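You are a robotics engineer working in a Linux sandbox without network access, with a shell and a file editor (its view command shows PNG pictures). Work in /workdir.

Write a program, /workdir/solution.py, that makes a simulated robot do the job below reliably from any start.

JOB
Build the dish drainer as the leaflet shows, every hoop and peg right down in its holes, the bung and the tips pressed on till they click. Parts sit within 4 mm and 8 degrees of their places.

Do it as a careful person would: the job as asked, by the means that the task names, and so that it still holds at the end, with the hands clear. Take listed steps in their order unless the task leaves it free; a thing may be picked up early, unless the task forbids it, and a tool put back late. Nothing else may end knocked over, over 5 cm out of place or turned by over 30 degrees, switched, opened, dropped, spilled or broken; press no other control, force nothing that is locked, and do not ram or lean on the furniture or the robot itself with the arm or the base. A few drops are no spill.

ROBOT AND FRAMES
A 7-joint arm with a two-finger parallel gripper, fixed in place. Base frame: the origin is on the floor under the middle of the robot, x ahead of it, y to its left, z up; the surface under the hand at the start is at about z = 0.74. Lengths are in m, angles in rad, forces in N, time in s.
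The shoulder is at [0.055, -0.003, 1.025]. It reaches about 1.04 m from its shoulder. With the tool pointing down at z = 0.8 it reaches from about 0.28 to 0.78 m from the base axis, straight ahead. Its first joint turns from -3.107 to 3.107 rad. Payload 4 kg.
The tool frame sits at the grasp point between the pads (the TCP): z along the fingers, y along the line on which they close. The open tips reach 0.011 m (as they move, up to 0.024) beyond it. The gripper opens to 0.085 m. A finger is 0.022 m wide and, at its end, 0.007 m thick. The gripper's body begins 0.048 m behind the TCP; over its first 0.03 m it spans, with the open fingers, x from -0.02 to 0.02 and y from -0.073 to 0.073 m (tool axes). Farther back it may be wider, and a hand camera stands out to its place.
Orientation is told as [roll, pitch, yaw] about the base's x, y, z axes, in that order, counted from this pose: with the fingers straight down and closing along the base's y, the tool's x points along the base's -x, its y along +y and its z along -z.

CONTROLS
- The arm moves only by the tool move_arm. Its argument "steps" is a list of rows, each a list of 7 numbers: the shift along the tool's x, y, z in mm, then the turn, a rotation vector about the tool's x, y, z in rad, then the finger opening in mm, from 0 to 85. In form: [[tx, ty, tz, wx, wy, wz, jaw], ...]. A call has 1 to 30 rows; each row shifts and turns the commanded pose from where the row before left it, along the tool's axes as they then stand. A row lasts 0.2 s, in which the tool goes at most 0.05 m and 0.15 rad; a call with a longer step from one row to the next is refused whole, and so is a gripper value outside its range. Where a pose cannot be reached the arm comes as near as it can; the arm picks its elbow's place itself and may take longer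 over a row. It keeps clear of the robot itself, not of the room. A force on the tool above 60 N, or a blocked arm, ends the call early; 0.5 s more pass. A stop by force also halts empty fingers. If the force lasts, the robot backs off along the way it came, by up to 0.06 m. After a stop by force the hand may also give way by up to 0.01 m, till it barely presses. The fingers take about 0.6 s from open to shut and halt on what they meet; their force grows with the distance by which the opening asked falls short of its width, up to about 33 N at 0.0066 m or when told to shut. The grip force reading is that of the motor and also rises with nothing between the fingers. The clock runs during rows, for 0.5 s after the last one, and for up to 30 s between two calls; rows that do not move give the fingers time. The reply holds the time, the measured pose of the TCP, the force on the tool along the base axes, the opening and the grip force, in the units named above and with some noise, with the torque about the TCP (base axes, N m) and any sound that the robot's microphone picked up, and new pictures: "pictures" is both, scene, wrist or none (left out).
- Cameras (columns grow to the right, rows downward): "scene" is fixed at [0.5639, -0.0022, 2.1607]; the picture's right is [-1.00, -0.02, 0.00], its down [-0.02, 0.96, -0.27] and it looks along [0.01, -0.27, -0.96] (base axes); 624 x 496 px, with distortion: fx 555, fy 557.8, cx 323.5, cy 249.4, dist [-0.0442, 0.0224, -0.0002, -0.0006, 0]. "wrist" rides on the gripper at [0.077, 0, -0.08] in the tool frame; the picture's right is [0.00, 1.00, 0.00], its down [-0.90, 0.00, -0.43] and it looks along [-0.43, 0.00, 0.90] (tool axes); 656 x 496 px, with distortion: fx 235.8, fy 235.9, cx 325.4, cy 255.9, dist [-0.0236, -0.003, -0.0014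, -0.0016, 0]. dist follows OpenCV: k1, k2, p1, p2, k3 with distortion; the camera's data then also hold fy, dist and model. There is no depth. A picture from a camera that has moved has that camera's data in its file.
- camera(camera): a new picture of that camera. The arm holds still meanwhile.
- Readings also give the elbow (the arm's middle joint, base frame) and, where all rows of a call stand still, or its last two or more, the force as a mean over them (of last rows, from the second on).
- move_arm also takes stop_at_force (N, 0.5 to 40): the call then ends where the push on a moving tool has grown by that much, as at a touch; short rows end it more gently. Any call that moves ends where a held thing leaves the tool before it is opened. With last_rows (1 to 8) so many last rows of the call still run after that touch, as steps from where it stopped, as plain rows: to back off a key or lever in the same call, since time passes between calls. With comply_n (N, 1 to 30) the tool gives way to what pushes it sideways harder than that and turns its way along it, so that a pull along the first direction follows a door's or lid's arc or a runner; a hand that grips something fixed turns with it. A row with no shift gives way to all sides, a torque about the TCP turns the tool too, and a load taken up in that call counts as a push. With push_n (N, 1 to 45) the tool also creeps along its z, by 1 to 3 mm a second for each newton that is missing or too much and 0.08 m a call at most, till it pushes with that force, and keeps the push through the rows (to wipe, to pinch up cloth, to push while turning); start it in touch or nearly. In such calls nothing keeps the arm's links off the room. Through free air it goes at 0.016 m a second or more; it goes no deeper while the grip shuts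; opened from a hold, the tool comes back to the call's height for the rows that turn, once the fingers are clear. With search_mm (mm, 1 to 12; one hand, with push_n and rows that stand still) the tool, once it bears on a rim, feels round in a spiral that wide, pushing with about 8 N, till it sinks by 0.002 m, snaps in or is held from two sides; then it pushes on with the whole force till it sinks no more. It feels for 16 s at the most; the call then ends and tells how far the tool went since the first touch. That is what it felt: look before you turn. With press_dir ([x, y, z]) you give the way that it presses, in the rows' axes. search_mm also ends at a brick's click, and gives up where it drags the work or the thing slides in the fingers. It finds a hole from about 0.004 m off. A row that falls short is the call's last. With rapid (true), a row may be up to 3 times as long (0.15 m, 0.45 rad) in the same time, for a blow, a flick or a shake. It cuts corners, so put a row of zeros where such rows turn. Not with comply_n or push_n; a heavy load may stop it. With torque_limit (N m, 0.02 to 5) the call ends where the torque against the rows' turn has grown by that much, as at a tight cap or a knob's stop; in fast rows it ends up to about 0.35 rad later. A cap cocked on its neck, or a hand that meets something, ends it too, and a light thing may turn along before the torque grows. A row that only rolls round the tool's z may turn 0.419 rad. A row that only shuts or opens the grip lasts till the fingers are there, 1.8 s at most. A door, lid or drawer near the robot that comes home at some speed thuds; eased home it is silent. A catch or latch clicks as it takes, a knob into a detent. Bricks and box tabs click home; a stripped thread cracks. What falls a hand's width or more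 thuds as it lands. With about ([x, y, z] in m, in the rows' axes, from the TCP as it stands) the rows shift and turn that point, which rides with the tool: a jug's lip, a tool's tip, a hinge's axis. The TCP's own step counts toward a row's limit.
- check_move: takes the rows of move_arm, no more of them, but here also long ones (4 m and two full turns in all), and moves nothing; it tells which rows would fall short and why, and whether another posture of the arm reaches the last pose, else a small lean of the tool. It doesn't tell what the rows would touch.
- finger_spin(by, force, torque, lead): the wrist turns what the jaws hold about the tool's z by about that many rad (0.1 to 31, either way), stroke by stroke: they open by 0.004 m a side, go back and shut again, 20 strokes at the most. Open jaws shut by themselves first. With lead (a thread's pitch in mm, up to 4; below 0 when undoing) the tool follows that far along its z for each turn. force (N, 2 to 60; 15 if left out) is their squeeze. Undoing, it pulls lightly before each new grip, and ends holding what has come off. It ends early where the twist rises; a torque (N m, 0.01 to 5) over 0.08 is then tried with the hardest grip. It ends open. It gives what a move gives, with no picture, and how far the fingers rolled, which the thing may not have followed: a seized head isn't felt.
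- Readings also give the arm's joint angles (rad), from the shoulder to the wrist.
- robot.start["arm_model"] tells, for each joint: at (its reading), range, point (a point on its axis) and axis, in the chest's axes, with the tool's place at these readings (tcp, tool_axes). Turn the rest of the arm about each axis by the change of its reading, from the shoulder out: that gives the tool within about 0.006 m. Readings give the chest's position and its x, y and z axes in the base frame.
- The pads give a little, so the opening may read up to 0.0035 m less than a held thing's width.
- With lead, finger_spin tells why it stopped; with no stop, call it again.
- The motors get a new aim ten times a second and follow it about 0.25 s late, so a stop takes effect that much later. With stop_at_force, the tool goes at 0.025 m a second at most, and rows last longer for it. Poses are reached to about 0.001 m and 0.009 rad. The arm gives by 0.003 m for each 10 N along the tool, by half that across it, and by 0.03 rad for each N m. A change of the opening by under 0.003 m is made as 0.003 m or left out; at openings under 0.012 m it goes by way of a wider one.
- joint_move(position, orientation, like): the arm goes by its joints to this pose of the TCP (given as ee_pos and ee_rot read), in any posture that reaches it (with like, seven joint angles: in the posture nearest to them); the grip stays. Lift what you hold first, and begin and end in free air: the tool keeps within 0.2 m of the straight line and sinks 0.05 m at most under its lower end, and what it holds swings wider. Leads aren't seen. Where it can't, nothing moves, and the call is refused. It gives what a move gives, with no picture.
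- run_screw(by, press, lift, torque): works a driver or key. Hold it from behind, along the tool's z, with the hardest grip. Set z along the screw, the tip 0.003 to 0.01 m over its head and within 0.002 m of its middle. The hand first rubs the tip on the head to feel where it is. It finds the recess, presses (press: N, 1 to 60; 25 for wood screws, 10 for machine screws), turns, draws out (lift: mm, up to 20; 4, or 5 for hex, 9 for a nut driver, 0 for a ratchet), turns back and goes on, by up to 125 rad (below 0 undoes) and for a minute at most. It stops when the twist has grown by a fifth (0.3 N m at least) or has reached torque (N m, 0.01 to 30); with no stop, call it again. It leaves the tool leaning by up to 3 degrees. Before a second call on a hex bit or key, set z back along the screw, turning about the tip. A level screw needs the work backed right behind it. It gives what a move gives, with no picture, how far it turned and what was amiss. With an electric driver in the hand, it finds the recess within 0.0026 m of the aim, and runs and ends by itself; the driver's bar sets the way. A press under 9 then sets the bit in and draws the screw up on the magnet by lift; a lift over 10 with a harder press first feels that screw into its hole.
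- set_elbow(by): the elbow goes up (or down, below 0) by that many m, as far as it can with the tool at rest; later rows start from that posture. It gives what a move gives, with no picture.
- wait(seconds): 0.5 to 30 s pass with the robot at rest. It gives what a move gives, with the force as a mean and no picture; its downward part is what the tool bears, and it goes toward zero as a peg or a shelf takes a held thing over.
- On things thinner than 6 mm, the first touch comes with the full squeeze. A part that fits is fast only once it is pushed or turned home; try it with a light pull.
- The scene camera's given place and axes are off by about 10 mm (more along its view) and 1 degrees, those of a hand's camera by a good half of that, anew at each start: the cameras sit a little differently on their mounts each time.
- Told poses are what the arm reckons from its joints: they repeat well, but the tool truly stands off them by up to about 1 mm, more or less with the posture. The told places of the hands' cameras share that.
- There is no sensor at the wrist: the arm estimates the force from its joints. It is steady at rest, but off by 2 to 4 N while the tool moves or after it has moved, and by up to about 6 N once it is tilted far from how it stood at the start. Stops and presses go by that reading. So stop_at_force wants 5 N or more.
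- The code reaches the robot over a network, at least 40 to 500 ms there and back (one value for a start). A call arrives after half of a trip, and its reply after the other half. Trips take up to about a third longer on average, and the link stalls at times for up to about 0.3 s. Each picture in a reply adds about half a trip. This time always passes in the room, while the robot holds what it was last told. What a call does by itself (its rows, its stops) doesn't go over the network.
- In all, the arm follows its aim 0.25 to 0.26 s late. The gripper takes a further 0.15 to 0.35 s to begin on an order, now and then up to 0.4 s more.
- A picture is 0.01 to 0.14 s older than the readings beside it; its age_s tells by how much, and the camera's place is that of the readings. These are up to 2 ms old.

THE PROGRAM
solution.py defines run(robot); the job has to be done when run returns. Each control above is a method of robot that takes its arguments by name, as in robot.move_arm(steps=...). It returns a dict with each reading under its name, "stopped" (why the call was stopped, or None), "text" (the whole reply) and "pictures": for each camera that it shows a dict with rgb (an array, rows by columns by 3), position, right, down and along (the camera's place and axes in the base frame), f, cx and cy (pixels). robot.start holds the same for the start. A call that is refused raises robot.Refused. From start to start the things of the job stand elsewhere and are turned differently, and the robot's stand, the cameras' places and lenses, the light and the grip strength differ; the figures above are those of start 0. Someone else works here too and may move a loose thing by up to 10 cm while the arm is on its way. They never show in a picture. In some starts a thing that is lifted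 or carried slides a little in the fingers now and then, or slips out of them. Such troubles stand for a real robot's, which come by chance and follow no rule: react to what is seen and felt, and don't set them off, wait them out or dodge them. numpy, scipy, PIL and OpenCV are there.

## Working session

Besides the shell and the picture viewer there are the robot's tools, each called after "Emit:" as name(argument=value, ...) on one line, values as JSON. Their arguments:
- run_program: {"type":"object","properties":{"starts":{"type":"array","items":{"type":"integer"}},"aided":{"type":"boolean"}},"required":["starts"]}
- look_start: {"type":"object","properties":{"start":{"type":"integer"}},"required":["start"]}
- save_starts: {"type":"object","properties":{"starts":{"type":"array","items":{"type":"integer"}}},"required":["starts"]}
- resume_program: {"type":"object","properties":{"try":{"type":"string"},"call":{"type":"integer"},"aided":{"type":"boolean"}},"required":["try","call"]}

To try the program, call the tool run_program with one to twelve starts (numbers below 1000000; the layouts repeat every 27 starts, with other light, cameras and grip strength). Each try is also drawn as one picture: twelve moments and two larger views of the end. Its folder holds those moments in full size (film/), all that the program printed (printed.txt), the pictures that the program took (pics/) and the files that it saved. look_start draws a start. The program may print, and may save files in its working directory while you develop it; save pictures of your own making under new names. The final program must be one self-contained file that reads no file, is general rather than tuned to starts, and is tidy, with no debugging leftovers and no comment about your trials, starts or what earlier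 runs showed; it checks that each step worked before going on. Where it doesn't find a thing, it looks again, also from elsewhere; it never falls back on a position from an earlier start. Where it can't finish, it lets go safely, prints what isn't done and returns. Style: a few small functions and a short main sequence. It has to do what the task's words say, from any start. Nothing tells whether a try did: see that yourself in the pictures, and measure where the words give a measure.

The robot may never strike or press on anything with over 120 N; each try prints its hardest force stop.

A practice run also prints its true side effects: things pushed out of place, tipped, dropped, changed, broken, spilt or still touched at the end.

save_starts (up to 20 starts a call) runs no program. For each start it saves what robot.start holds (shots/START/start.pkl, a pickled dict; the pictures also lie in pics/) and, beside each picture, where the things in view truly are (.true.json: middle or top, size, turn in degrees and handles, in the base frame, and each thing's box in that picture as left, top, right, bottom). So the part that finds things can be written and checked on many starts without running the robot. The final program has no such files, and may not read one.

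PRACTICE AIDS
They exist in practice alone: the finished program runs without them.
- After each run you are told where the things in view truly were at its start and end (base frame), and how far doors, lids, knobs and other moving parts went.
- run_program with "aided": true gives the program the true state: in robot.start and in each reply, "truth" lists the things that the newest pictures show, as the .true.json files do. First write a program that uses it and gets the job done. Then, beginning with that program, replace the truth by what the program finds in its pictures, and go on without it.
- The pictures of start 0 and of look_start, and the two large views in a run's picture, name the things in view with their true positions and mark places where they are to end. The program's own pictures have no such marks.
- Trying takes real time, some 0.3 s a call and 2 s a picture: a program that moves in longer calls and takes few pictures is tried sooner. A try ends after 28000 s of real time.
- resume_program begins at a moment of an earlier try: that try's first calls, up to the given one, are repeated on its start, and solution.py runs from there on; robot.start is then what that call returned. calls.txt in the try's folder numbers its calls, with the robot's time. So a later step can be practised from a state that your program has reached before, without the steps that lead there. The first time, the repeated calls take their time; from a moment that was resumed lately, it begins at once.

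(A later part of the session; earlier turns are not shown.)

```bash
cd /workdir; cat src/p3_camera.py src/p4_fit.py
```

```text
# ---------------------------------------------------------------- pictures

class View:
    """A picture with its camera; `mount` corrects the camera's told pose and `white` its colours."""

    def __init__(self, picture, tool=None, opening=85, mount=np.eye(4), white=180):
        self.rgb = (picture['rgb'] / white).astype(np.float32)
        self.told = shift(*np.multiply(picture['position'], 1000) if tool is None else apply(tool, CAMERA_PLACE))
        self.told[:3, :3] = np.transpose([picture['right'], picture['down'], picture['along']])
        self.focal = np.array([picture['f'], picture.get('fy', picture['f'])])
        self.centre = np.array([picture['cx'], picture['cy']])
        self.dist = np.array(picture.get('dist', np.zeros(5)), float)
        self.tool, self.opening = tool, opening
        self.mount(mount)

    def mount(self, correction):
        self.pose = self.told @ correction
        self.inverse = inv(self.pose)

    def seen_from(self, tool):
        """The same camera with the hand at another pose."""
        other = copy.copy(self)
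        other.told, other.tool = tool @ inv(self.tool) @ self.pose, tool
        other.mount(np.eye(4))
        return other

    def project(self, points):
        local = apply(self.inverse, points)
        depth = np.maximum(local[..., 2], 1)
        x, y = np.clip(local[..., 0] / depth, -2, 2), np.clip(local[..., 1] / depth, -2, 2)
        k1, k2, p1, p2, k3 = self.dist
        r = x * x + y * y
        bulge = 1 + np.polyval([k3, k2, k1, 0], np.minimum(r, 3.5))
        bent = (x * bulge + 2 * p1 * x * y + p2 * (r + 2 * x * x), y * bulge + p1 * (r + 2 * y * y) + 2 * p2 * x * y)
        return np.stack(bent, -1) * self.focal + self.centre

    def on_level(self, pixels, height):
        """Where the rays through the pixels meet a level plane."""
        unit = ((np.asarray(pixels, float) - self.centre) / self.focal).reshape(-1, 1, 2)
        flat = cv2.undistortPoints(unit, np.eye(3), self.dist).reshape(-1, 2)
        rays = np.c_[flat, np.ones(len(flat))] @ self.pose[:3, :3].T
        return self.pose[:3, 3] + rays * (height - self.pose[2, 3]) / np.minimum(rays[:, 2:], -1e-3)


def sample(image, pixels):
    pixels = np.asarray(pixels, np.float32)
    return cv2.remap(image, pixels[..., 0], pixels[..., 1], cv2.INTER_LINEAR)


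def hole_points(tray):
    return apply(tray, HOLES * (1, 1, 0))


def match_holes(view):
    """The numbers and the pixels of the holes that are known by their pattern; none if too few are."""
    grey = cv2.GaussianBlur(view.rgb.mean(2), (0, 0), 0.7)
    ground = cv2.morphologyEx(grey, cv2.MORPH_CLOSE, np.ones((13, 13), np.uint8))
    _, _, stats, centres = cv2.connectedComponentsWithStats((grey < 0.82 * ground).astype(np.uint8))
    small = (stats[:, 4] >= 3) & (stats[:, 2:4].max(1) < 22) & (stats[:, 4] > 0.45 * stats[:, 2] * stats[:, 3])
    numbers, pixels = np.zeros(0, int), np.zeros((0, 2))
    if not small.any():
        return numbers, pixels
    spots, model = view.on_level(centres[small], TRAY_HEIGHT)[:, :2] @ (1, 1j), HOLES[:, :2] @ (1, 1j)
    for a, b in ((3, 8), (9, 14), (4, 13), (7, 18), (10, 17), (1, 16)):
        scales = (spots - spots[:, None]) / (model[b] - model[a])
        for i, j in np.argwhere(np.abs(np.abs(scales) - 1) < 0.15):
            misses = np.abs(spots[i] + (model[:, None] - model[a]) * scales[i, j] - spots)
            hits = np.flatnonzero(misses.min(1) < 4)
            if len(hits) > max(len(numbers), 13):
                numbers, pixels = hits, centres[small][misses[hits].argmin(1)]
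    return numbers, pixels


def spot_tray(view):
    """The tray's rough pose, or None."""
    numbers, pixels = match_holes(view)
    if not len(numbers):
        return None
    spots, model = view.on_level(pixels, TRAY_HEIGHT)[:, :2] @ (1, 1j), HOLES[numbers, :2] @ (1, 1j)
    spin = np.angle(np.vdot(model - model.mean(), spots - spots.mean()))
    origin = spots.mean() - model.mean() * np.exp(1j * spin)
    return pose((origin.real, origin.imag, TRAY_HEIGHT), (0, 0, spin))


def hole_centre(view, guess, diameter):
    """The middle of an empty hole near `guess`, or None where it is not in plain view."""
    grid = np.stack([*np.meshgrid(*[np.linspace(-1.2, 1.2, 61)] * 2), np.zeros((61, 61))], -1)
    radius, basis = norm(grid, axis=-1), grid + (0, 0, 1)
    for limit in (1.0, 0.85, 0.7, 0.7):
        patch = sample(view.rgb, view.project(guess + grid * diameter)).mean(2) + 0.01
        ring = (radius > limit) & (radius < limit + 0.2)
        shade = patch / np.maximum(basis @ np.linalg.lstsq(basis[ring], patch[ring], rcond=None)[0], 0.01)
        weight = np.clip((0.96 - shade) / 0.1, 0, 1) * (radius < limit)
        if weight.sum() < 150:
            return None
        guess = guess + diameter * np.tensordot(weight, grid, 2) / weight.sum()
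    size = 2 * np.sqrt(weight.sum() / np.pi) * 0.04
    return guess if shade[ring].std() < 0.04 and 0.85 < size < 1.15 else None


def seen_holes(view, tray):
    """The numbers and the measured places of the holes in view."""
    found = [(i, hole_centre(view, point, HOLES[i, 2])) for i, point in enumerate(hole_points(tray))]
    found = [(i, point) for i, point in found if point is not None]
    return [i for i, _ in found], np.array([point for _, point in found]).reshape(-1, 3)


def adjust(views, tray):
    """The camera's mount and the tray's pose that fit the holes seen from several sides, or None."""
    def unpack(x):
        """The unknowns: the mount, the tray and, for each view, how far the arm stood off its reading."""
        mount = pose(x[:3], x[3:6] / 200)
        for view, error in zip(views, x[10:].reshape(-1, 3)):
            view.mount(mount @ shift(*error))
        return mount, tray @ pose(x[6:9], (0, 0, x[9] / 200))

    def errors(x):
        holes = hole_points(unpack(x)[1])
        misses = [view.project(holes[numbers]) - pixels for view, numbers, pixels in sightings]
        return np.r_[np.concatenate(misses).ravel(), x[:10] / 40, x[8] / 2, x[10:] / 2]

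    x, sightings = np.zeros(10 + 3 * len(views)), [(view, *match_holes(view)) for view in views]
    for _ in range(4):
        x = least_squares(errors, x, loss='soft_l1', f_scale=0.5).x
        found = [(view, *seen_holes(view, unpack(x)[1])) for view in views]
        sightings = [(view, numbers, view.project(points)) for view, numbers, points in found]
    counts = np.bincount([number for _, numbers, _ in sightings for number in numbers], minlength=len(HOLES))
    return unpack(x) if (counts >= 2).sum() >= 17 and np.median(np.abs(errors(x))) < 0.6 else None

# ---------------------------------------------------------------- finding parts in pictures

def hidden(view, points, solids):
    """Which points lie outside the picture or behind the hand or a solid; a solid is (frame, boxes)."""
    pixels = view.project(points)
    unseen = ((pixels < 4) | (pixels > np.array(view.rgb.shape[1::-1]) - 5)).any(1)
    for frame, boxes in solids + [(view.tool, hand_boxes(view.opening)[:11])]:
        eye, ends = apply(inv(frame), view.pose[:3, 3]), apply(inv(frame), points)
        rays = ends - eye + 1e-9
        low, high = (boxes[:, 0, None] - eye) / rays, (boxes[:, 1, None] - eye) / rays
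        enter, leave = np.minimum(low, high).max(-1), np.maximum(low, high).min(-1)
        unseen |= ((enter < leave) & (leave > 0) & (enter < 1 - 2 / norm(rays, axis=1))).any(0)
    return unseen


def outline(view, kind, placed, solids):
    """Visible points on a part's outline (in its own frame) and their outward normals in the picture."""
    points, normals, hulls = [], [], []
    for piece in kind.pieces:
        pixels = view.project(apply(placed, piece))
        ring = cv2.convexHull(pixels.astype(np.float32), returnPoints=False)[:, 0]
        ring = np.r_[ring, ring[0]]
        sides = np.diff(pixels[ring], axis=0)
        lengths = norm(sides, axis=1) + 1e-9
        run, outward = np.r_[0, np.cumsum(lengths)], sides[:, ::-1] * (1, -1) / lengths[:, None]
        marks = np.arange(0.01, run[-1], max(2, run[-1] / 120))
        points.append(np.transpose([np.interp(marks, run, axis) for axis in piece[ring].T]))
        normals.append(outward[np.searchsorted(run, marks) - 1])
        hulls.append((outward, (outward * pixels[ring[:-1]]).sum(1)))
    points, normals = np.vstack(points), np.vstack(normals)
    beyond = view.project(apply(placed, points)) + normals
    covered = np.any([(beyond @ outward.T < offsets).all(1) for outward, offsets in hulls], axis=0)
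    keep = ~covered & ~hidden(view, apply(placed, points), solids)
    return points[keep], normals[keep]


def nearest_edges(view, pixels, normals, kind, reach):
    """For each pixel, how far out along its normal the part's edge lies, and how clear it is (0 to 1)."""
    steps = np.arange(-reach - 2.5, reach + 2.51, 0.5)
    colours = sample(view.rgb, pixels[:, None] + steps[:, None] * normals[:, None])
    change = (colours[:, 3:-6] - colours[:, 6:-3]) / (colours.mean((1, 2))[:, None, None] + 0.1)
    if kind.contrast:
        painted = kind.paint(*colours.transpose(2, 0, 1))
        contrast = np.maximum(change @ kind.contrast, 0) * np.clip(2 * (painted[:, :-9] - painted[:, 9:]), 0, 1)
    else:
        contrast = norm(change, axis=-1) / 1.7
    steps = steps[:-9] + 2.25
    peak = (contrast * np.exp(-0.5 * (steps / reach) ** 2))[:, 1:-1].argmax(1) + 1
    before, top, after = (contrast[np.arange(len(peak)), peak + k] for k in (-1, 0, 1))
    nudge = np.clip(0.5 * (after - before) / np.maximum(2 * top - before - after, 1e-6), -1, 1)
    return steps[peak] + nudge * 0.5, np.clip(top / 0.08 - 0.3, 0, 1)


def fit(kind, prior, pivot, spread, views, solids, reaches=(6, 4, 2.5, 2), carried=False):
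    """Fits a part's outline to the edges in the views. Returns its pose and the share of the outline found.

    The part may leave `prior` by about `spread` (three mm, three degrees) along the axes of `pivot`.
    If it is `carried`, these poses are in the tool's frame. A seventh unknown is how far blur swells the outline.
    """
    def placed(x, view=None):
        own = pivot @ pose(x[:3], rad(x[3:6])) @ inv(pivot) @ prior
        return view.tool @ own if carried and view else own

    x, spread, support = np.zeros(7), np.array([*spread, 0.4]), 0
    for reach in reaches:
        normal, pull, found, total = np.diag(1 / spread ** 2), -x / spread ** 2, 0, 0
        for view in views:
            points, normals = outline(view, kind, placed(x, view), solids)
            if len(points) < 6:
                continue
            pixels = view.project(apply(placed(x, view), points))
            offsets, clear = nearest_edges(view, pixels + x[6] * normals, normals, kind, reach)
            moved = [view.project(apply(placed(x + 0.1 * axis, view), points)) for axis in np.eye(6, 7)]
            slopes = np.vstack([((np.array(moved) - pixels) * normals).sum(-1) / 0.1, np.ones(len(points))])
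            weights = clear / (1 + (3 * offsets / reach) ** 2) * min(1, 25 / len(points)) / 0.4 ** 2
            normal, pull = normal + slopes * weights @ slopes.T, pull + slopes * weights @ offsets
            found, total = found + (clear * np.exp(-0.5 * (offsets / 0.8) ** 2)).sum(), total + len(points)
        x, support = x + np.linalg.solve(normal, pull), found / max(total, 25)
    return placed(x), support


def ground(tray, points):
    """The height of the table, the board or the tray under the points."""
    flat = apply(inv(tray), points)[..., None, :2]
    over = ((flat > FIXTURES[:3, 0, :2]) & (flat < FIXTURES[:3, 1, :2])).all(-1)
    return tray[2, 3] + np.where(over, FIXTURES[:3, 1, 2], TABLE).max(-1)


def fit_resting(kind, prior, views, solids, reaches=(6, 4, 2.5, 2), freedom=8):
    """Fits a part that rests on something: it may shift and spin, and rock a little."""
    pivot = pose(apply(prior, kind.middle), (0, 0, np.arctan2(-prior[0, 1], prior[1, 1])))
    rock = lean(prior) / 20 if lying(prior) else 1
    return fit(kind, prior, pivot, (freedom, freedom, 1.5, 1, rock, 2 * freedom), views, solids, reaches)


def mouth_seen(placed, views):
    """1 if a tip's dark hole shows where this pose has it, -1 if it does not, 0 if no view faces it."""
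    rings = apply(placed, [lathe((radius, 0), (radius, 0)) for radius in (2, 7)])
    votes = []
    for view in views:
        ray = placed[:3, 3] - view.pose[:3, 3]
        if ray @ placed[:3, 2] > 0.5 * norm(ray):
            hole, rim = np.median(sample(view.rgb, view.project(rings))[..., 1], axis=1)
            votes.append(np.clip((0.85 - hole / (rim + 0.01)) / 0.12, -1, 1))
    return np.mean(votes or [0])


def identify(kind, point, views, tray, solids):
    """How a part lies near `point`: the best of all its resting poses, and the share of its outline found."""
    def merit(guess):
        lowest = apply(guess[0], kind.points)[:, 2].min()
        return guess[1] - abs(lowest - floor) / 25 + (0.2 * mouth_seen(guess[0], views) if kind is TIP else 0)

    floor, guesses, reach = ground(tray, point), [], max(12, kind.middle[2] / 2)
    for rest in kind.rests:
        for spin in kind.headings(rest, 30):
            guess = shift(*point[:2], floor) @ turn(z=spin) @ rest
            guesses.append(fit_resting(kind, guess, views, solids, np.geomspace(reach, 3, int(reach / 3)), 15))
    guesses.sort(key=merit, reverse=True)
    return max((fit_resting(kind, guess, views, solids, (3, 2, 2, 2)) for guess, _ in guesses[:5]), key=merit)


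def likely_places(kind, views, tray, solids):
    """Where the views agree on a patch of the part's colour and size, the likeliest first."""
    grid = apply(tray, np.stack(np.meshgrid(np.arange(-500, 580, 4), np.arange(-248, 260, 4), 0), -1)[:, :, 0])
    grid[..., 2] = ground(tray, grid) + kind.middle[2]
    painted = np.array([kind.paint(*sample(view.rgb, view.project(grid)).transpose(2, 0, 1)) for view in views])
    likely = (painted > 0.3).sum(0) >= min(2, len(views))
    shown = np.array([~hidden(view, grid[likely], solids) for view in views])
    score = np.zeros(likely.shape, np.float32)
    score[likely] = (painted[:, likely] * shown).sum(0) / (shown.sum(0) + 0.3)
    radius = np.ptp(kind.points, axis=0).min() / 2 / 4
    score = cv2.GaussianBlur(score ** 2, (0, 0), 0.7 * radius)
    peaks = np.argwhere((score > 0.12) & (score == cv2.dilate(score, np.ones((int(3 * radius),) * 2))))
    return [grid[tuple(peak)] for peak in sorted(peaks, key=lambda peak: -score[tuple(peak)])]


def stray_paint(view, kind, known):
    """A picture that is 1 where it looks like the kind, -1 where not, and 0 on the known convex things."""
    marks = kind.paint(*cv2.GaussianBlur(view.rgb, (0, 0), 0.8).transpose(2, 0, 1))
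    marks = 2 * cv2.GaussianBlur(marks.astype(np.float32), (0, 0), 1) - 1
    for points in known + [apply(view.tool, corners(box[None])) for box in hand_boxes(view.opening)[:10]]:
        hull = cv2.convexHull(view.project(points).astype(np.int32))
        cv2.polylines(cv2.fillConvexPoly(marks, hull, 0), [hull], True, 0, 5)
    return marks


def stray_poses(kind, views, frame, known):
    """The likeliest poses, at any attitude, of a part near the origin of `frame`: random guesses, improved by steps."""
    def merits(turns, places):
        points = (turns @ bones.T).transpose(0, 2, 1) + places[:, None]
        return ndimage.map_coordinates(blurred, (points - grid[0, 0, 0]).T / 3, order=1).mean(0)

    grid = 3 * np.moveaxis(np.indices((120, 110, 55)), 0, -1) - (180, 165, 33)
    cells = apply(frame, grid).reshape(120, -1, 3)
    field = np.mean([sample(stray_paint(view, kind, known), view.project(cells)) for view in views], 0)
    field = field.clip(1e-4, 1).reshape(grid.shape[:3]).astype(float)
    bones = (kind.points[::11] if kind.contrast else kind.points.reshape(-1, 20, 3).mean(1)[::2]) - kind.middle
    rng, count = np.random.default_rng(0), 60000
    turns = Rotation.from_quat(rng.normal(size=(count, 4))).as_matrix()
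    places = rng.choice(grid.reshape(-1, 3), count, p=field.ravel() ** 2 / (field ** 2).sum())
    places = places - np.einsum('nij,nj->ni', turns, rng.choice(bones, count))
    for blur, count in ((3, 2000), (2, 600), (1, 200), (0.6, 60)):
        blurred = ndimage.gaussian_filter(field, blur)
        best = np.argsort(-merits(turns, places))[:count]
        turns, places = turns[best], places[best]
        for _ in range(60):
            turned = Rotation.from_rotvec(rng.normal(0, blur / 30, (count, 3))).as_matrix() @ turns
            moved = places + rng.normal(0, 1.2 * blur, (count, 3))
            better = merits(turned, moved) > merits(turns, places)
            turns[better], places[better] = turned[better], moved[better]
    poses = []
    for i in np.argsort(-merits(turns, places)):
        placed = frame @ pose(places[i], rotvec(turns[i])) @ shift(*-kind.middle)
        if all(norm((placed - other)[:3, 3]) > 10 or placed[:3, 2] @ other[:3, 2] < 0.97 for other in poses):
            poses.append(placed)
    return poses[:6]


def fit_free(kind, prior, views, tray, solids):
    """Fits a part that may rest at any attitude; a lying one is kept from sinking into the ground."""
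    placed, support = fit(kind, prior, shift(*apply(prior, kind.middle)), [4] * 6, views, solids, (6, 4, 3, 2, 2))
    points = apply(placed, kind.points)
    sunk = ground(tray, points) - points[:, 2]
    possible = points[:, 2].min() > tray[2, 3] + TABLE - 6
    return shift(z=sunk[sunk < 3].max(initial=0) * lying(placed)) @ placed, support * possible
```

```bash
cd /workdir; cat src/p5_hand.py src/p6_plan.py
```

```text
# ---------------------------------------------------------------- the arm

SHOULDER = np.array([55, -3, 1025])
UPPER_ARM, FOREARM, WRIST = 421, 314, 310
NEAREST, FARTHEST = 285, 716


def wrist_offset(tool):
    return tool[:3, 3] - WRIST * tool[:3, 2] - SHOULDER


def wrist_joints(tool, roll=2.6):
    """The last two joint angles with the elbow up, or None out of comfortable reach."""
    offset = wrist_offset(tool)
    distance, out = norm(offset), norm(offset[:2])
    if not NEAREST <= distance <= FARTHEST or out < 150:
        return None
    dip = np.arccos((distance ** 2 + FOREARM ** 2 - UPPER_ARM ** 2) / (2 * distance * FOREARM))
    slope = np.arctan2(offset[2], out) - dip
    forearm, under = np.array([(*offset[:2] / out * np.cos(angle), np.sin(angle))
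                               for angle in (slope, slope - np.pi / 2)]) @ tool[:3, :3]
    bend, twist = np.arccos(np.clip(forearm[2], -1, 1)), np.arctan2(-forearm[1], forearm[0])
    return (bend, twist) if 0.25 < bend < 1.95 and abs(twist) < roll and under[2] > -0.3 * np.sin(bend) else None


def within_reach(tool):
    """The pose, moved level towards or away from the shoulder as far as the arm needs."""
    offset = wrist_offset(tool)
    low, high = np.sqrt(np.maximum(np.array([NEAREST + 2, FARTHEST - 2]) ** 2 - offset[2] ** 2, 160 ** 2))
    out = norm(offset[:2])
    return shift(*offset[:2] * (np.clip(out, low, high) / out - 1)) @ tool


def heading_and_tilt(tool):
    """Splits an attitude into a turn about the upright and a tilt (a level rotation vector)."""
    axis = np.cross((0, 0, -1), tool[:3, 2])
    tilt = axis / max(norm(axis), 1e-9) * rad(lean(tool @ TOOL_DOWN))
    return rotvec(pose(rotvec=-tilt) @ tool @ TOOL_DOWN)[2], tilt


def glide(start, goal, step=30, long_way=False):
    """Poses in a straight line from start to goal, each within one row of the last."""
    (h0, t0), (h1, t1) = heading_and_tilt(start), heading_and_tilt(goal)
    spin = (h1 - h0 + np.pi) % (2 * np.pi) - np.pi
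    spin -= long_way * np.sign(spin) * 2 * np.pi
    line = goal[:3, 3] - start[:3, 3]
    count = int(max(norm(line) / step, (abs(spin) + norm(t1 - t0)) / 0.13)) + 1
    return [pose(start[:3, 3] + s * line, t0 + s * (t1 - t0)) @ pose(rotvec=(0, 0, h0 + s * spin)) @ TOOL_DOWN
            for s in np.arange(1, count + 1) / count]


class Hand:
    """The arm and gripper. `aim` follows the commanded pose, `pose` is the measured one."""

    def __init__(self, robot):
        self.robot, self.jaw, self.mount, self.white, self.clicked = robot, 85, np.eye(4), 180, False
        self.read(robot.start)
        self.aim, self.view = self.pose, View(robot.start['pictures']['wrist'], self.pose)

    def read(self, reply):
        self.reply, self.width = reply, reply['gripper_width'] * 1000
        self.clicked |= 'snap' in reply.get('heard', '')
        attitude = Rotation.from_euler('xyz', reply['ee_rot']).as_rotvec()
        self.pose = pose(np.multiply(reply['ee_pos'], 1000), attitude) @ TOOL_DOWN

    def call(self, control, **arguments):
        try:
            self.read(getattr(self.robot, control)(**arguments))
        except self.robot.Refused as refusal:
            raise Trouble(refusal) from None

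    def follow(self, poses, jaws=None, **options):
        """Goes through the poses; returns why the arm stopped early, or None."""
        jaws = jaws or [self.jaw] * len(poses)
        self.jaw = jaws[-1]
        for first in range(0, len(poses), 30):
            chain = [self.aim] + poses[first:first + 30]
            steps = [inv(a) @ b for a, b in zip(chain, chain[1:])]
            rows = [[*map(float, step[:3, 3]), *map(float, rotvec(step)), float(jaw)]
                    for step, jaw in zip(steps, jaws[first:])]
            self.call('move_arm', steps=rows, **options)
            self.track(chain[-1])
            if self.reply['stopped']:
                return self.reply['stopped']
        return None

    def track(self, asked):
        """Estimates the commanded pose, round which the arm hunts a little."""
        miss = inv(asked) @ self.pose
        gain = 1 if norm(miss[:3, 3]) > 1.3 else 0.2
        self.aim = asked @ pose(miss[:3, 3] * gain, rotvec(miss) * gain)

    def move(self, goal, step=30, **options):
        return self.follow(glide(self.aim, goal, step), **options)

    def press(self, force, inward=0):
        """Pushes down with that force, then eases off; returns the pose at full force.

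        A slant `inward` makes up for the arm's outward give.
        """
        out = (self.pose[:3, 3] - SHOULDER) * (1, 1, 0)
        down = (-(inward * out / norm(out) + (0, 0, 1)) @ self.aim[:3, :3]).tolist()
        self.follow([self.aim] * 10, push_n=force, press_dir=down)
        deepest = self.pose
        self.follow([self.aim] * 7, push_n=3, press_dir=down)
        return deepest

    def open_to(self, opening):
        self.jaw = min(opening, 85)
        self.follow([self.aim])

    def look(self):
        self.call('wait', seconds=0.5)
        picture = self.robot.camera(camera='wrist')['pictures']['wrist']
        self.view = View(picture, self.pose, self.width, self.mount, self.white)
        return self.view

    def unwind(self):
        """Rolls the last joint to the middle of its range."""
        roll = self.reply['joint angles'][6]
        self.follow([self.aim @ pose(rotvec=(0, 0, angle)) for angle in between(0, roll, 0.13)])

    def raise_elbow(self):
        if abs(self.reply['joint angles'][2]) > 0.6:
            self.call('set_elbow', by=0.15)
            self.track(self.aim)


# ---------------------------------------------------------------- planning

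def top_edges(low, high):
    ring = [(low[0], low[1]), (high[0], low[1]), (high[0], high[1]), (low[0], high[1]), (low[0], low[1])]
    return np.vstack([between((*a, high[2]), (*b, high[2]), 4) for a, b in zip(ring, ring[1:])])


EDGES = np.vstack([top_edges(*box) for box in FIXTURES[2:-1]] + [apply(LEAFLET[0], block(*LEAFLET[1][0], 14))])
STAND_OFF, MARGIN, UNFIT = 32, 12, -999
ASIDES = [(0, 0)] + [(far * np.cos(a), far * np.sin(a)) for far in (35, 70, 110) for a in rad(range(0, 360, 45))]


def crossings(start, goal, plain):
    """Ways between two poses in free air, turning either way round; if `plain`, through an upright pose."""
    x, y, z = (start[:3, 3] + goal[:3, 3]) / 2
    stops = [start] + [pose((x, y, z), (0, 0, np.arctan2(-y, -x))) @ TOOL_DOWN] * plain + [goal]
    legs = [[glide(a, b, long_way=long_way) for long_way in (False, True)] for a, b in zip(stops, stops[1:])]
    return [[start] + [within_reach(step) for leg in way for step in leg] + [goal] for way in itertools.product(*legs)]


class Room:
    """Everything that the hand and the part `moved` have to keep clear of."""

    def __init__(self, tray, parts, moved=None):
        self.to_tray = inv(tray)
        others = [part.points() for part in parts if part is not moved and part.pose is not None]
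        points = np.vstack([apply(tray, EDGES)] + others)
        points = points[np.unique(np.round(points / 2), axis=0, return_index=True)[1]]
        self.points = np.vstack([points.T, np.ones(len(points))])
        self.solids = FIXTURES.copy()
        if any(part.kind is CUP and part.pose is None for part in parts):
            self.solids[0, 1, 2] = BOARD + CUP.points[:, 2].max()

    def gap(self, frame, boxes):
        """The clearance of boxes given in `frame`."""
        least = min(box_gap(self.solids, apply(self.to_tray @ frame, corners(boxes))), 15)
        if least < 0:
            return least
        local = inv(frame)[:3] @ self.points
        near = ((local > boxes[:, 0].min(0)[:, None] - 15) & (local < boxes[:, 1].max(0)[:, None] + 15)).all(0)
        return min(least, box_gap(boxes, local[:, near].T))

    def access(self, tool, opening, lift):
        """The hand's clearance at a pose, backing off from it and lifting from it."""
        way = [tool @ shift(z=1), tool @ shift(z=-12), tool @ shift(z=-STAND_OFF), shift(z=lift) @ tool]
        if any(wrist_joints(step) is None for step in way):
            return UNFIT
        boxes, least = hand_boxes(opening), 15
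        for step in way:
            least = min(least, self.gap(step, boxes))
            if least < 0:
                break
        return least

    def route(self, start, goal, openings, held=None):
        """The lowest clear way: the poses up (after a step aside, if need be), and those across and down.

        The jaws change from the first opening to the second on top. `held` is a part's kind and its pose in the tool.
        """
        first, second = map(hand_boxes, openings)
        both = np.vstack([first, second])

        def gap(tools, boxes):
            for tool in tools:
                yield min(self.gap(tool, boxes), self.gap(tool @ held[1], held[0].boxes) if held else 15)

        def clear(tools, boxes, end=None):
            need = min([MARGIN, *gap([end] if end is not None else [], boxes)]) - 1
            return all(found >= need for found in gap(tools, boxes))

        outs = (shift(*aside) @ start for aside in ASIDES)
        outs = (out for out in outs if clear(glide(start, out, 8), first, start))
        for out, plain in ((out, plain) for out in outs for plain in (False, True)):
            for height in np.arange(min(start[2, 3], goal[2, 3]), 1120, 15):
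                up, over = (within_reach(shift(z=max(0, height - end[2, 3])) @ end) for end in (out, goal))
                for across in crossings(up, over, plain):
                    if (all(wrist_joints(step, 2.8) for step in across) and clear(across, both)
                            and clear(glide(out, up, 12), first, start) and clear(glide(over, goal, 12), second, goal)):
                        pause = [over] * 3 * (abs(openings[0] - openings[1]) > 3)
                        return glide(start, out, 10) + glide(out, up), across + pause + glide(over, goal)
        raise Trouble('there is no clear way')


def strain(tool):
    """How awkward a pose is for the arm."""
    stretch = max(0, norm(wrist_offset(tool)) - 685)
    return (180 - lean(tool)) / 25 + abs(wrist_joints(tool)[1]) / 3 + stretch / 25


class Station:
    """A place where a part rests. `onward` scores the way from there to its seat."""

    def __init__(self, room, kind, placed):
        self.room, self.kind, self.onward, self.rated = room, kind, 0, {}
        self.likes = [placed @ spin for spin in kind.spins]
        self.slope = 0.33 if lying(placed) and kind.paint is not chrome else 1  # of the line on which the jaws close

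    def rate(self, grip):
        """How well a grip suits: (score, the part's pose, the opening round it)."""
        if grip not in self.rated:
            tools = [(like, like @ grip.tool) for like in self.likes]
            ways = [(strain(tool), like, tool) for like, tool in tools
                    if tool[2, 2] < -0.53 and abs(tool[2, 1]) < self.slope and wrist_joints(tool)]
            best = (UNFIT, None, None)
            for (effort, like, tool), slack in itertools.product(sorted(ways, key=lambda way: way[0]), (14, 8)):
                opening = min(grip.width + slack, 85)
                if best[0] < 3 + slack / 10 - effort:
                    gap = self.room.access(tool, opening, max(45, self.kind.entry + 12))
                    score = min(gap, 1 + gap / 2, 3) + slack / 10 - effort
                    if gap > 0.3 and score > best[0] and self.room.gap(tool, hand_boxes(grip.width)) > 0:
                        best = (score, like, opening)
            self.rated[grip] = best
        return self.rated[grip]

    def best_carry(self, goals):
        """The best way from here to one of the goals: (score, grip, goal)."""
        best = (UNFIT / 2, None, None)
        for grip in self.kind.grips:
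            if 8.8 - grip.cost + max(goal.onward for goal in goals) <= best[0]:
                continue
            goal = max(goals, key=lambda goal: goal.rate(grip)[0] + goal.onward)
            score = goal.rate(grip)[0] + goal.onward - grip.cost
            if score + 4.4 > best[0] and score + self.rate(grip)[0] > best[0]:
                best = (score + self.rate(grip)[0], grip, goal)
        return best
```

```bash
cd /workdir; cat src/p7_bench.py src/p9_run.py
```

```text
# ---------------------------------------------------------------- looking round

SURVEYS = [[(300, -130), (30, -160), (270, 50), (470, -110)], [(-250, -160), (-300, 40), (0, 20), (470, 100)]]


class Bench:
    """The hand, the tray and the parts as they were last seen."""

    def __init__(self, robot):
        self.hand, self.tray, self.slide, self.parts = Hand(robot), None, np.eye(4), leaflet_steps()

    def room(self, moved=None):
        return Room(self.tray, self.parts, moved)

    def solids(self, sought=None):
        """What can hide the part `sought`. Other kinds of its colour are taken larger, lest they pass for it."""
        solids = [(self.tray, FIXTURES[2:])]
        if sought is None or sought.rack is None:
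            solids.append((self.tray @ LEAFLET[0], LEAFLET[1]))
        for part in self.parts:
            if part is not sought and part.pose is not None:
                alike = sought and sought.kind is not part.kind and sought.kind.paint is part.kind.paint
                solids.append((part.pose, part.kind.boxes + (np.array([[-7], [7]]) if alike else 0)))
        return solids

    def seat_of(self, part):
        """Where the part belongs: upright, under the mouth of its base as that was last seen."""
        if part.base is None:
            return self.slide @ self.tray @ part.seat
        mouth = part.base.pose @ part.seat @ shift(z=part.kind.entry)
        return pose(mouth[:3, 3] - (0, 0, part.kind.entry), (0, 0, np.arctan2(mouth[1, 0], mouth[0, 0])))

    def travel(self, goal, part=None, held=None, opening=None):
        """Takes the hand, and the part that it holds at the pose `held`, to the goal by a clear way."""
        hand = self.hand
        hand.raise_elbow()
        width, jaw = (hand.width, hand.jaw) if opening is None else (opening, opening)
        rise, rest = self.room(part).route(hand.aim, goal, (hand.width, width), part and (part.kind, held))
        stopped = hand.follow(rise + rest, [hand.jaw] * len(rise) + [jaw] * len(rest))
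        if stopped or norm(hand.pose[:3, 3] - goal[:3, 3]) > 5:
            raise Trouble(stopped or 'the arm fell short')

    def viewpoints(self, points, count, distances, sought=None, pitches=(-20, 0, 20)):
        """Clear poses of the hand that show the points from well separated sides."""
        room, solids, camera = self.room(), self.solids(sought), copy.copy(self.hand.view)
        camera.opening = 85
        eye, target, options, chosen = inv(camera.tool) @ camera.pose, points.mean(0), [], []
        for heading, pitch, distance in itertools.product(range(0, 360, 30), pitches, distances):
            attitude = turn(z=heading) @ TOOL_DOWN @ turn(y=pitch)
            tool = within_reach(shift(*target - apply(attitude @ eye, (0, 0, distance))) @ attitude)
            if wrist_joints(tool) and room.gap(tool, hand_boxes(85)) > MARGIN:
                shown = 1 - hidden(camera.seen_from(tool), points, solids).mean()
                ray = target - apply(tool, eye[:3, 3])
                options.append((3 * shown - norm(ray) / 250 - strain(tool) / 4, ray / norm(ray), tool))
        if not options:
            raise Trouble('there is no place to look from')
        for _ in range(count):
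            chosen.append(max(options, key=lambda option: option[0] + min(
                [1.5 * norm(option[1] - other[1]) for other in chosen], default=0)))
        tools = sorted((tool for _, _, tool in chosen), key=lambda tool: wrist_joints(tool)[1])
        return tools if self.hand.reply['joint angles'][6] < 0 else tools[::-1]

    def look_from(self, tools):
        """Pictures from those of the poses that the hand gets to."""
        views = []
        for tool in tools:
            with contextlib.suppress(Trouble):
                self.travel(tool, opening=85)
                views.append(self.hand.look())
        return views or [self.hand.look()]

    def look_closely(self, part):
        size = 2 * part.kind.middle[2]
        return self.look_from(self.viewpoints(part.points()[::7], 3, (115 + size, 150 + size, 200 + size), part))

    def glimpses(self):
        """The first pictures, then more from a sweep high over the table."""
        hand = self.hand
        yield hand.view
        yield View(hand.robot.start['pictures']['scene'])
        for azimuth in (-45, -70, -20, 10, 40):
            hand.move(turn(z=azimuth) @ shift(460, 0, 1040) @ turn(z=180) @ TOOL_DOWN)
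            yield hand.look()

    def find_tray(self):
        """Measures the tray's pose, and on it the camera's mount and its white."""
        self.hand.unwind()
        for view in self.glimpses():
            self.tray = spot_tray(view)
            if self.tray is None:
                continue
            self.place_racked()
            views = self.look_from(self.viewpoints(hole_points(self.tray), 7, (210, 260), pitches=(-25, -5, 15)))
            found = adjust(views, self.tray)
            if found:
                self.hand.mount, self.tray = found
                plain = apply(self.tray, block((-150, -60, 0), (40, 0, 0), 10))[None]
                self.hand.white *= np.median([sample(view.rgb, view.project(plain))[0] for view in views], (0, 1))
                self.place_racked()
                return
        raise Trouble('the tray is not to be seen')

    def place_racked(self):
        for part in self.parts:
            if part.rack is not None:
                part.pose = self.tray @ part.rack

    def patch(self, x, y):
        return apply(self.tray, block((x - 70, y - 60, 0), (x + 70, y + 60, 0), 20))

    def survey(self):
        """Finds out roughly where the loose parts are."""
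        loose = [part for part in self.parts if part.rack is None and not part.done]
        views = []
        for targets in SURVEYS:
            for x, y in targets:
                views += self.look_from(self.viewpoints(self.patch(x, y), 1, (280,), pitches=(-20, -10)))
            for part in loose:
                part.pose = None
            for part in sorted(loose, key=lambda part: -part.kind.middle[2]):
                self.spot(part, views, 0.25)
            if all(part.pose is not None for part in loose):
                return

    def spot(self, part, views, least, near=None):
        """Takes the likeliest match in the views for the part's pose, if `least` of its outline is found."""
        solids = self.solids(part)
        taken = [other.pose[:3, 3] for other in self.parts
                 if other is not part and other.kind is part.kind and other.pose is not None]
        places = [place for place in likely_places(part.kind, views, self.tray, solids)
                  if all(norm((place - other)[:2]) > 17 for other in taken)]
        if near is not None:
            places.sort(key=lambda place: norm(place - near))
        best = least
        for place in places[:3]:
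            placed, support = identify(part.kind, place, views, self.tray, solids)
            if support > best:
                part.pose, best = placed, support
            if best > 0.55:
                break
        return best > least

    def spot_in_hole(self, part, views):
        """Takes the part to stand loose in its hole, if it was last seen near that and the views agree."""
        loose = shift(z=part.kind.snap) @ self.seat_of(part)
        if norm((loose - part.pose)[:3, 3]) > 40:
            return False
        placed, support = fit_resting(part.kind, loose, views, self.solids(part), (8, 6, 4, 2.5, 2, 2))
        part.pose = placed if support > 0.55 else part.pose
        return support > 0.55

    def locate(self, part):
        """Measures a loose part's pose from close by, searching anew if it is not where it was."""
        for _ in range(3):
            if part.pose is not None:
                views = self.look_closely(part)
                if self.spot_in_hole(part, views) or self.spot(part, views, 0.45, apply(part.pose, part.kind.middle)):
                    return
            self.survey()
        raise Trouble('it is not to be seen')

    def match(self, part, guesses, views, least):
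        """Takes the guess that fits the views best for the part's pose, if `least` of its outline is found."""
        fits = [fit_free(part.kind, guess, views, self.tray, self.solids(part)) for guess in guesses]
        placed, support = max(fits, key=lambda found: found[1])
        log('match', part.kind.name, [v.n for v in views], desc(placed), np.round([found[1] for found in fits], 2).tolist())
        part.pose = placed if support > least else part.pose
        return support > least

    def recover(self, part):
        """Finds a part that has left the hand, however it has come to rest."""
        kind, likely = part.kind, [part.pose, self.seat_of(part)]
        known = [apply(other.pose, piece) for other in self.parts if other is not part and other.pose is not None
                 for piece in other.kind.pieces]
        known += [apply(self.tray, corners(np.maximum(rim, (-999, -999, -4))[None])) for rim in FIXTURES[3:7]]
        upended = shift(*kind.middle) @ turn(x=180) @ shift(*-kind.middle)
        last = [(inv(self.tray) @ place)[:2, 3] for place in [self.hand.pose] + likely]
        for x, y in last + SURVEYS[0] + SURVEYS[1]:
            views = self.look_from(self.viewpoints(self.patch(x, y), 6, (230, 280), part))
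            if (self.match(part, likely + stray_poses(kind, views, self.tray @ shift(x, y), known), views, 0.35)
                    and self.match(part, [part.pose, part.pose @ upended], self.look_closely(part), 0.4)):
                return
        raise Trouble('it is not to be seen')


def inspect(bench):
    """Looks over the drainer from above, and takes back `done` from parts that are not in their seats."""
    log('=== PART 18 inspect')
    views = bench.look_from(bench.viewpoints(apply(bench.tray, HOLES * (1, 1, 4)), 3, (280, 330), pitches=(-25, -10)))
    for part in bench.parts:
        part.done = in_place(bench, part, views)


def run(robot):
    bench = Bench(robot)
    try:
        bench.find_tray()
        bench.survey()
        for part in bench.parts:
            assemble(bench, part)
        inspect(bench)
    except Trouble as trouble:
        print('Stopped:', trouble)
    missing = [part.kind.name for part in bench.parts if not part.done]
    print('Not done: ' + ', '.join(missing) if missing else 'The drainer is built.')
```

```bash
cd /workdir; cat src/p8_handle.py
```

```text
# ---------------------------------------------------------------- handling

FREE_SPOTS = [(x, -170, BOARD) for x in range(-180, 400, 60)] + [(-70, -30, 0), (20, -40, 0), (-60, 0, 0), (90, -35, 0)]
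EDGE_SPOTS = [(x, -198, BOARD) for x in range(-180, 400, 70)]
DROP = 2
# How a part may sit in the hand: its move since the grip, the spread and reaches of the fit, and the doubt.
HOLDS = [(shift(), (0.5, 0.3, 0.3, 1, 1, 0.5), (4, 3, 2, 2), 0),
         (shift(), (2, 0.3, 3, 1, 1, 0.5), (12, 8, 5, 3, 2, 2), 0.12),
         (shift(), (2, 0.3, 3, 2, 6, 0.5), (12, 8, 5, 3, 2, 2), 0.22)]
SLIDES = [(shift(x, 0, z) @ turn(x=roll), (2, 0.3, 3, 1, 1.5, 0.5), (5, 3, 2, 2), 0.03)
          for x, z, roll in itertools.product((-5, 0, 5), (-6, 0, 6), (-1.5, 0, 1.5))]
AIMS = sorted(((3 * a + 1.5 * b, 2.6 * b) for a in range(-2, 3) for b in range(-2, 3) if abs(a + b) <= 2), key=norm)


def steady(tray, points):
    """Whether a part does not tip, should it jut out over an edge."""
    borne = ground(tray, points) >= ground(tray, points.mean(0))
    hull = cv2.convexHull(points[borne, :2].astype(np.float32))
    return borne.all() or cv2.pointPolygonTest(hull, points.mean(0)[:2], True) > 8


def resting_places(room, tray, part):
    """Poses, not used before, in which the part could be let go just over a free spot."""
    kind, spots = part.kind, FREE_SPOTS + EDGE_SPOTS * bool(part.kind.play)
    places = [tray @ shift(*spot) @ turn(z=spin) @ shift(z=DROP) @ rest
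              for spot in spots for rest in kind.rests[:2] for spin in kind.headings(rest, 30)]
    return [place for place in places if box_gap(kind.boxes, (inv(place) @ room.points).T) > MARGIN
            and room.gap(place, kind.boxes) > 1 and steady(tray, apply(place, kind.points))
            and not any(np.allclose(place, used) for used in part.set_downs)]


def plan(bench, part):
    """The first carry of the shortest way to the seat: (grip, its start, its goal, whether that is the seat), or None."""
    room, kind = bench.room(part), part.kind
    here, seat = Station(room, kind, part.pose), Station(room, kind, bench.seat_of(part))
    for grip in part.failed_grips:
        here.rated[grip] = (here.rate(grip)[0] - 2, *here.rate(grip)[1:])
    goals, stages = [seat], [Station(room, kind, place) for place in resting_places(room, bench.tray, part)]
    while goals:
        _, grip, goal = here.best_carry(goals)
        if grip:
            return grip, here, goal, goal is seat
        if all(here.rate(other)[0] <= UNFIT for other in kind.grips):
            break
        for stage in stages:
            stage.onward = Station(room, kind, shift(z=-DROP - 0.5) @ stage.likes[0]).best_carry(goals)[0]
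        goals = sorted((stage for stage in stages if stage.onward > UNFIT / 2), key=lambda stage: -stage.onward)[:12]
        stages = [stage for stage in stages if stage not in goals]
    return None


def stroke(room, part, heading, far):
    """The first and last pose of a clear push with the shut fingertips that moves the part that far, or None."""
    points, boxes, size = part.points(), hand_boxes(0), 2 * part.kind.middle[2] + 20
    frame = shift(*points.mean(0)[:2], points[:, 2].min()) @ turn(z=heading)
    heights = np.minimum(np.ptp(points[:, 2]) * np.array([0.3, 0.6]), (12, 20))
    for roll, height, pitch, spin in itertools.product((0, -25, 25), heights, (0, -20, 20, 35), (0, 90, 180, 270)):
        attitude = turn(roll, pitch) @ turn(z=spin) @ TOOL_DOWN @ shift(z=-finger_reach(0))
        height -= apply(attitude, corners(boxes[[0, 4]]))[:, 2].min()
        line = [frame @ shift(x, 0, height) @ attitude for x in np.arange(-size, size + far, 4)]
        first = next((i for i, tool in enumerate(line) if box_gap(boxes, apply(inv(tool), points)) < 6), 0)
        way = line[first:first + far // 4 + 2]
        if (first and box_gap(boxes[[0, 4]], apply(inv(way[0]), points)) < 7
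                and all(room.access(tool, 0, STAND_OFF) > 0.5 for tool in way[::2])):
            return way[0], way[-1]
    return None


def plan_push(bench, part):
    """The push after which the part offers the most grips: (the hand's first and last pose, the part's new pose)."""
    room, kind, to_tray = bench.room(part), part.kind, inv(bench.tray)

    def grip_count(placed):
        station = Station(room, kind, placed)
        return sum(station.rate(grip)[0] > UNFIT for grip in kind.grips[::2])

    def gap(placed):
        """How free the part lies, both from other things and from the table's edge."""
        return min(room.gap(shift(z=4) @ placed, kind.boxes), (to_tray @ placed)[1, 3] + 200, 3)

    best, most = None, grip_count(part.pose)
    for heading, far in itertools.product(np.degrees(rotvec(bench.tray)[2]) + np.arange(0, 360, 22.5), (20, 48)):
        way = [shift(*apply(turn(z=heading), (x, 0, 0))) @ part.pose for x in between(0, far, 4)]
        push = min(map(gap, way)) > gap(part.pose) - 2 and stroke(room, part, heading, far)
        count = push and grip_count(way[-1])
        if count and count > most:
            best, most = (*push, way[-1]), count
    if best is None:
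        raise Trouble('there is no way to grip it')
    return best


def refit(bench, part, view):
    """Corrects a resting part's pose from one picture; returns whether it is there."""
    kind = part.kind
    play = lean(part.pose) < 10 and kind.play
    pivot = part.pose if play else shift(*apply(part.pose, kind.middle))
    spread = (1.3, 1.3, 0.3, *(play or (0.5, 0.5)), 1)
    seen, support = fit(kind, part.pose, pivot, spread, [view], bench.solids(part), (6, 4, 2.5, 2, 2))
    part.pose = seen if support > 0.25 else part.pose
    return support > 0.25


def in_place(bench, part, views):
    """Whether the part is seen at its pose, in these views or else from close by."""
    def shown(views):
        pivot = shift(*apply(part.pose, part.kind.middle))
        seen, support = fit(part.kind, part.pose, pivot, (2, 2, 1.5, 2, 2, 2), views, bench.solids(part))
        error = inv(pivot) @ seen @ inv(part.pose) @ pivot
        log('placed', desc(error, np.eye(4)), support)
        return support > 0.35 and norm(error[:3, 3]) < 4 and lean(error) < 8

    return shown(views) or shown(bench.look_closely(part))


def at_seat(bench, part):
    """Whether the part stood in its seat when it was last seen."""
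    ends = corners(part.kind.boxes)
    return any(np.abs(apply(part.pose @ spin, ends) - apply(bench.seat_of(part), ends)).max() < 4.5
               for spin in part.kind.spins)


def sight_seat(bench, part, view):
    """The seat as it is seen from the present posture. If the tray has slid, all that stands in it follows."""
    if part.base is not None:
        refit(bench, part.base, view)
        return bench.seat_of(part)
    tray, seat = bench.slide @ bench.tray, bench.seat_of(part)
    numbers, points = seen_holes(view, tray)
    weights = np.exp(-(norm(points - seat[:3, 3], axis=1) / 80) ** 2)
    error = shift(*weights @ (points - hole_points(tray)[numbers]) / (weights.sum() + 0.2))
    log('seat error', error[:2, 3], len(numbers), round(weights.sum(), 1))
    if norm(error[:3, 3]) > 2.5:
        bench.slide = error @ bench.slide
        for other in bench.parts:
            other.pose = error @ other.pose if other.done else other.pose
    return error @ seat


class Carry:
    """A part on its way, from the grip to the release. Its pose in the tool's frame: `gripped` at first, `held` now."""

    def __init__(self, bench, part, grip):
        self.bench, self.hand, self.part, self.grip = bench, bench.hand, part, grip
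        self.gripped, self.held, self.support = None, None, 0

    def take(self, start):
        """Grips the part and lifts it clear."""
        hand, part, grip = self.hand, self.part, self.grip
        _, part.pose, opening = start.rate(grip)
        self.bench.travel(part.pose @ grip.tool @ shift(z=-STAND_OFF), opening=opening)
        if not refit(self.bench, part, hand.look()):
            raise Trouble('it is no longer there')
        tool = part.pose @ grip.tool
        hand.move(tool @ shift(z=-STAND_OFF))
        if hand.move(tool, 4, stop_at_force=9):
            raise Trouble('the fingers met something')
        if grip.grazes:
            hand.move(hand.aim @ shift(*hand.aim[2, :3] * (-6, 0, -6)), 0.7, stop_at_force=5)
        x, _, z = (inv(hand.pose) @ tool)[:3, 3]
        hand.open_to(0)
        if not self.holds():
            raise Trouble('the fingers missed it')
        self.held = self.gripped = shift(x, 0, z) @ inv(grip.tool)
        if hand.move(shift(z=self.lift()) @ hand.aim, 4, stop_at_force=15):
            raise Trouble('it did not come up')

    def lift(self):
        return 25 if self.part.rack is None else max(50, self.part.kind.entry + 12)

    def holds(self):
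        return -5 < self.hand.width - self.grip.width < 3

    def measure(self, views, holds):
        """Finds how the part sits in the hand; returns whether that is as it was gripped."""
        pivot, solids = shift(*self.grip.spot), self.bench.solids(self.part)
        fits = [(*fit(self.part.kind, pivot @ move @ inv(pivot) @ self.gripped, pivot, spread, views, solids,
                      reaches, True), doubt) for move, spread, reaches, doubt in holds]
        self.held, self.support, doubt = max(fits, key=lambda found: found[1] - found[2])
        log('held', self.held[:3, 3] - self.gripped[:3, 3], np.degrees(rotvec(self.held @ inv(self.gripped))), round(self.support, 2), doubt)
        return doubt == 0 and self.support > 0.35

    def show(self, placed, thorough=False):
        """Carries the part next to that pose and measures it there, from more sides if in doubt; returns a picture."""
        views = []
        for tool in self.poses_round(placed @ inv(self.gripped)):
            self.bench.travel(tool, self.part, self.gripped)
            views.append(self.hand.look())
            if not thorough and len(views) == 1 and self.measure(views, HOLDS):
                return views[0]
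        self.measure(views, HOLDS + SLIDES)
        if not self.holds() or self.support < 0.2:
            raise Trouble('it does not sit right in the hand')
        return views[0]

    def poses_round(self, tool):
        """Up to three clear poses near `tool`; in the first, if there is room, the part does not hide its seat."""
        room, boxes, (x, y) = self.bench.room(self.part), hand_boxes(self.hand.width), tool[:2, 1]

        def gap(other):
            return min(room.gap(other, boxes), room.gap(other @ self.gripped, self.part.kind.boxes))

        def moved(along, side, up):
            return shift(side * x - along * y, side * y + along * x, up) @ tool

        side = max((22, -22), key=lambda side: gap(moved(0, side, 0)) if wrist_joints(moved(0, side, 0)) else UNFIT)
        others = [moved(0, side, 0), moved(16, side / 2, 15), moved(-16, side / 2, 15), moved(0, -side, 0)]
        return [other for other in others if wrist_joints(other) and gap(other) > 5][:2] + [tool]

    def enters(self, goal):
        """Lowers the part as far as it goes without a click; returns whether its hole has caught it."""
        hand, kind = self.hand, self.part.kind
        hand.move(shift(z=kind.snap - 7) @ goal @ inv(self.held), 3, stop_at_force=8)
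        log('touch', desc(inv(goal) @ hand.pose @ self.held, np.eye(4)))
        height = (hand.pose @ self.held - goal)[2, 3]
        if height > kind.snap + 2 and (height < kind.caught or not kind.play) and self.holds():
            height = (hand.press(10) @ self.held - goal)[2, 3]
            log('pressed', [0, 0, round(float(height), 1)], 'lean')
        if not self.holds():
            raise Trouble('it slipped out')
        return height < kind.caught

    def insert(self, goal, aims):
        """Tries the part at these offsets from the goal, lifting it between them; returns whether it is in."""
        hand = self.hand
        for aim in aims:
            hover = shift(*aim, self.part.kind.entry + 12) @ goal @ inv(self.held)
            hand.move(hover, 10)
            if self.enters(shift(*aim) @ goal):
                return True
            hand.move(shift(z=(hover - hand.aim)[2, 3]) @ hand.aim, 4, stop_at_force=15)
        return False

    def put_in(self, goal):
        """Takes the part to its seat and sets it in, looking again and feeling farther round if it does not enter."""
        bench, hand, part, kind = self.bench, self.hand, self.part, self.part.kind
        spin = inv(bench.seat_of(part)) @ goal
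        for tries in (1, 7, 19):
            goal = sight_seat(bench, part, self.show(shift(z=kind.entry + 12) @ goal, tries > 1)) @ spin
            if self.insert(goal, AIMS[:tries]):
                if kind is BUNG and lean(self.held) > 145:
                    hand.press(24, inward=0.2)
                    log('pushed', desc(inv(goal) @ hand.pose @ self.held, np.eye(4)))
                return self.release(shift(z=kind.snap * (not hand.clicked)) @ bench.seat_of(part) @ spin)
        raise Trouble('it does not go in')

    def set_down(self, goal):
        self.show(shift(z=12) @ goal)
        self.hand.move(shift(z=12) @ goal @ inv(self.held), 10)
        self.lower(goal)

    def lower(self, goal):
        self.hand.move(shift(z=3) @ goal @ inv(self.held), 4, stop_at_force=8)
        self.hand.move(shift(z=-6) @ goal @ inv(self.held), 1, stop_at_force=5)
        self.release(self.hand.pose @ self.held)

    def release(self, placed):
        self.part.pose, self.held = placed, None
        if self.hand.jaw == 0:
            self.hand.open_to(max(self.hand.width, self.grip.width) + 8)
        self.hand.move(self.hand.aim @ shift(z=-STAND_OFF), 8, stop_at_force=15)

    def break_off(self):
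        """Puts the part back if it is still held, and draws the open hand away."""
        back = self.part.pose
        if self.held is None or self.hand.width < 2:
            return self.release(back)
        with contextlib.suppress(Trouble):
            self.bench.travel(shift(z=self.lift()) @ back @ inv(self.held), self.part, self.held)
            if self.part.kind.play and self.insert(back, AIMS):
                return self.release(back)
        self.lower(back)


def nudge(bench, part):
    """Pushes a part that cannot be gripped where it lies into the open."""
    hand = bench.hand
    first, last, moved = plan_push(bench, part)
    log('NUDGE', desc(part.pose), '->', desc(moved), 'tool', desc(first @ TOOL_DOWN))
    bench.travel(shift(z=STAND_OFF) @ first, opening=0)
    if not hand.move(first, 4, stop_at_force=9):
        hand.move(last, 2, stop_at_force=8)
        part.pose = moved
    hand.move(shift(z=STAND_OFF) @ hand.aim, 8, stop_at_force=15)


def carry_on(bench, part):
    """Takes the part one move nearer to its seat; returns whether it is in it."""
    planned = plan(bench, part)
    if planned is None:
        nudge(bench, part)
        return False
    grip, start, goal, seats = planned
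    carry = Carry(bench, part, grip)
    try:
        carry.take(start)
        part.set_downs.append(goal.likes[0])
        (carry.put_in if seats else carry.set_down)(goal.rate(grip)[1])
    except Trouble:
        part.failed_grips.append(grip)
        carry.break_off()
        raise
    return seats


def click_home(bench, part):
    """Presses the part down with the shut fingertips until it clicks."""
    hand, seat = bench.hand, Station(bench.room(part), part.kind, part.pose)
    pusher = max(part.kind.pushers, key=lambda grip: seat.rate(grip)[0])
    if seat.rate(pusher)[0] == UNFIT:
        raise Trouble('there is no way to press it')
    tool = seat.rate(pusher)[1] @ pusher.tool
    bench.travel(shift(z=15) @ tool, opening=0)
    hand.move(shift(z=-10) @ tool, 3, stop_at_force=8)
    log('pusher touch', desc(inv(part.pose) @ hand.pose @ inv(tool) @ part.pose, np.eye(4)))
    for force in (27, 38):
        if not hand.clicked:
            hand.press(force, inward=0.2)
            log('pushed', desc(inv(part.pose) @ hand.pose @ inv(tool) @ part.pose, np.eye(4)))
    hand.move(shift(z=15) @ tool, 8)
    part.pose = shift(z=-part.kind.snap * hand.clicked) @ part.pose


def assemble(bench, part):
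    """Gets one part into its seat, finding it anew after each set-down or mishap."""
    hand, mishaps = bench.hand, 0
    hand.clicked = False
    for attempt in range(16):
        try:
            if part.rack is None:
                bench.locate(part)
            elif attempt:
                bench.recover(part)
            if (part.kind.snap or not at_seat(bench, part)) and not carry_on(bench, part):
                continue
            if not in_place(bench, part, [hand.look()]):
                raise Trouble('it is not seen in its seat')
            if part.kind is TIP and not hand.clicked:
                click_home(bench, part)
            part.done = not part.kind.snap
        except Trouble as trouble:
            log('MISHAP', trouble)
            mishaps += 1
            if mishaps > 5:
                raise
        if part.done or (part.kind.snap and hand.clicked):
            part.done = True
            return
    raise Trouble('it does not come to its seat')
```

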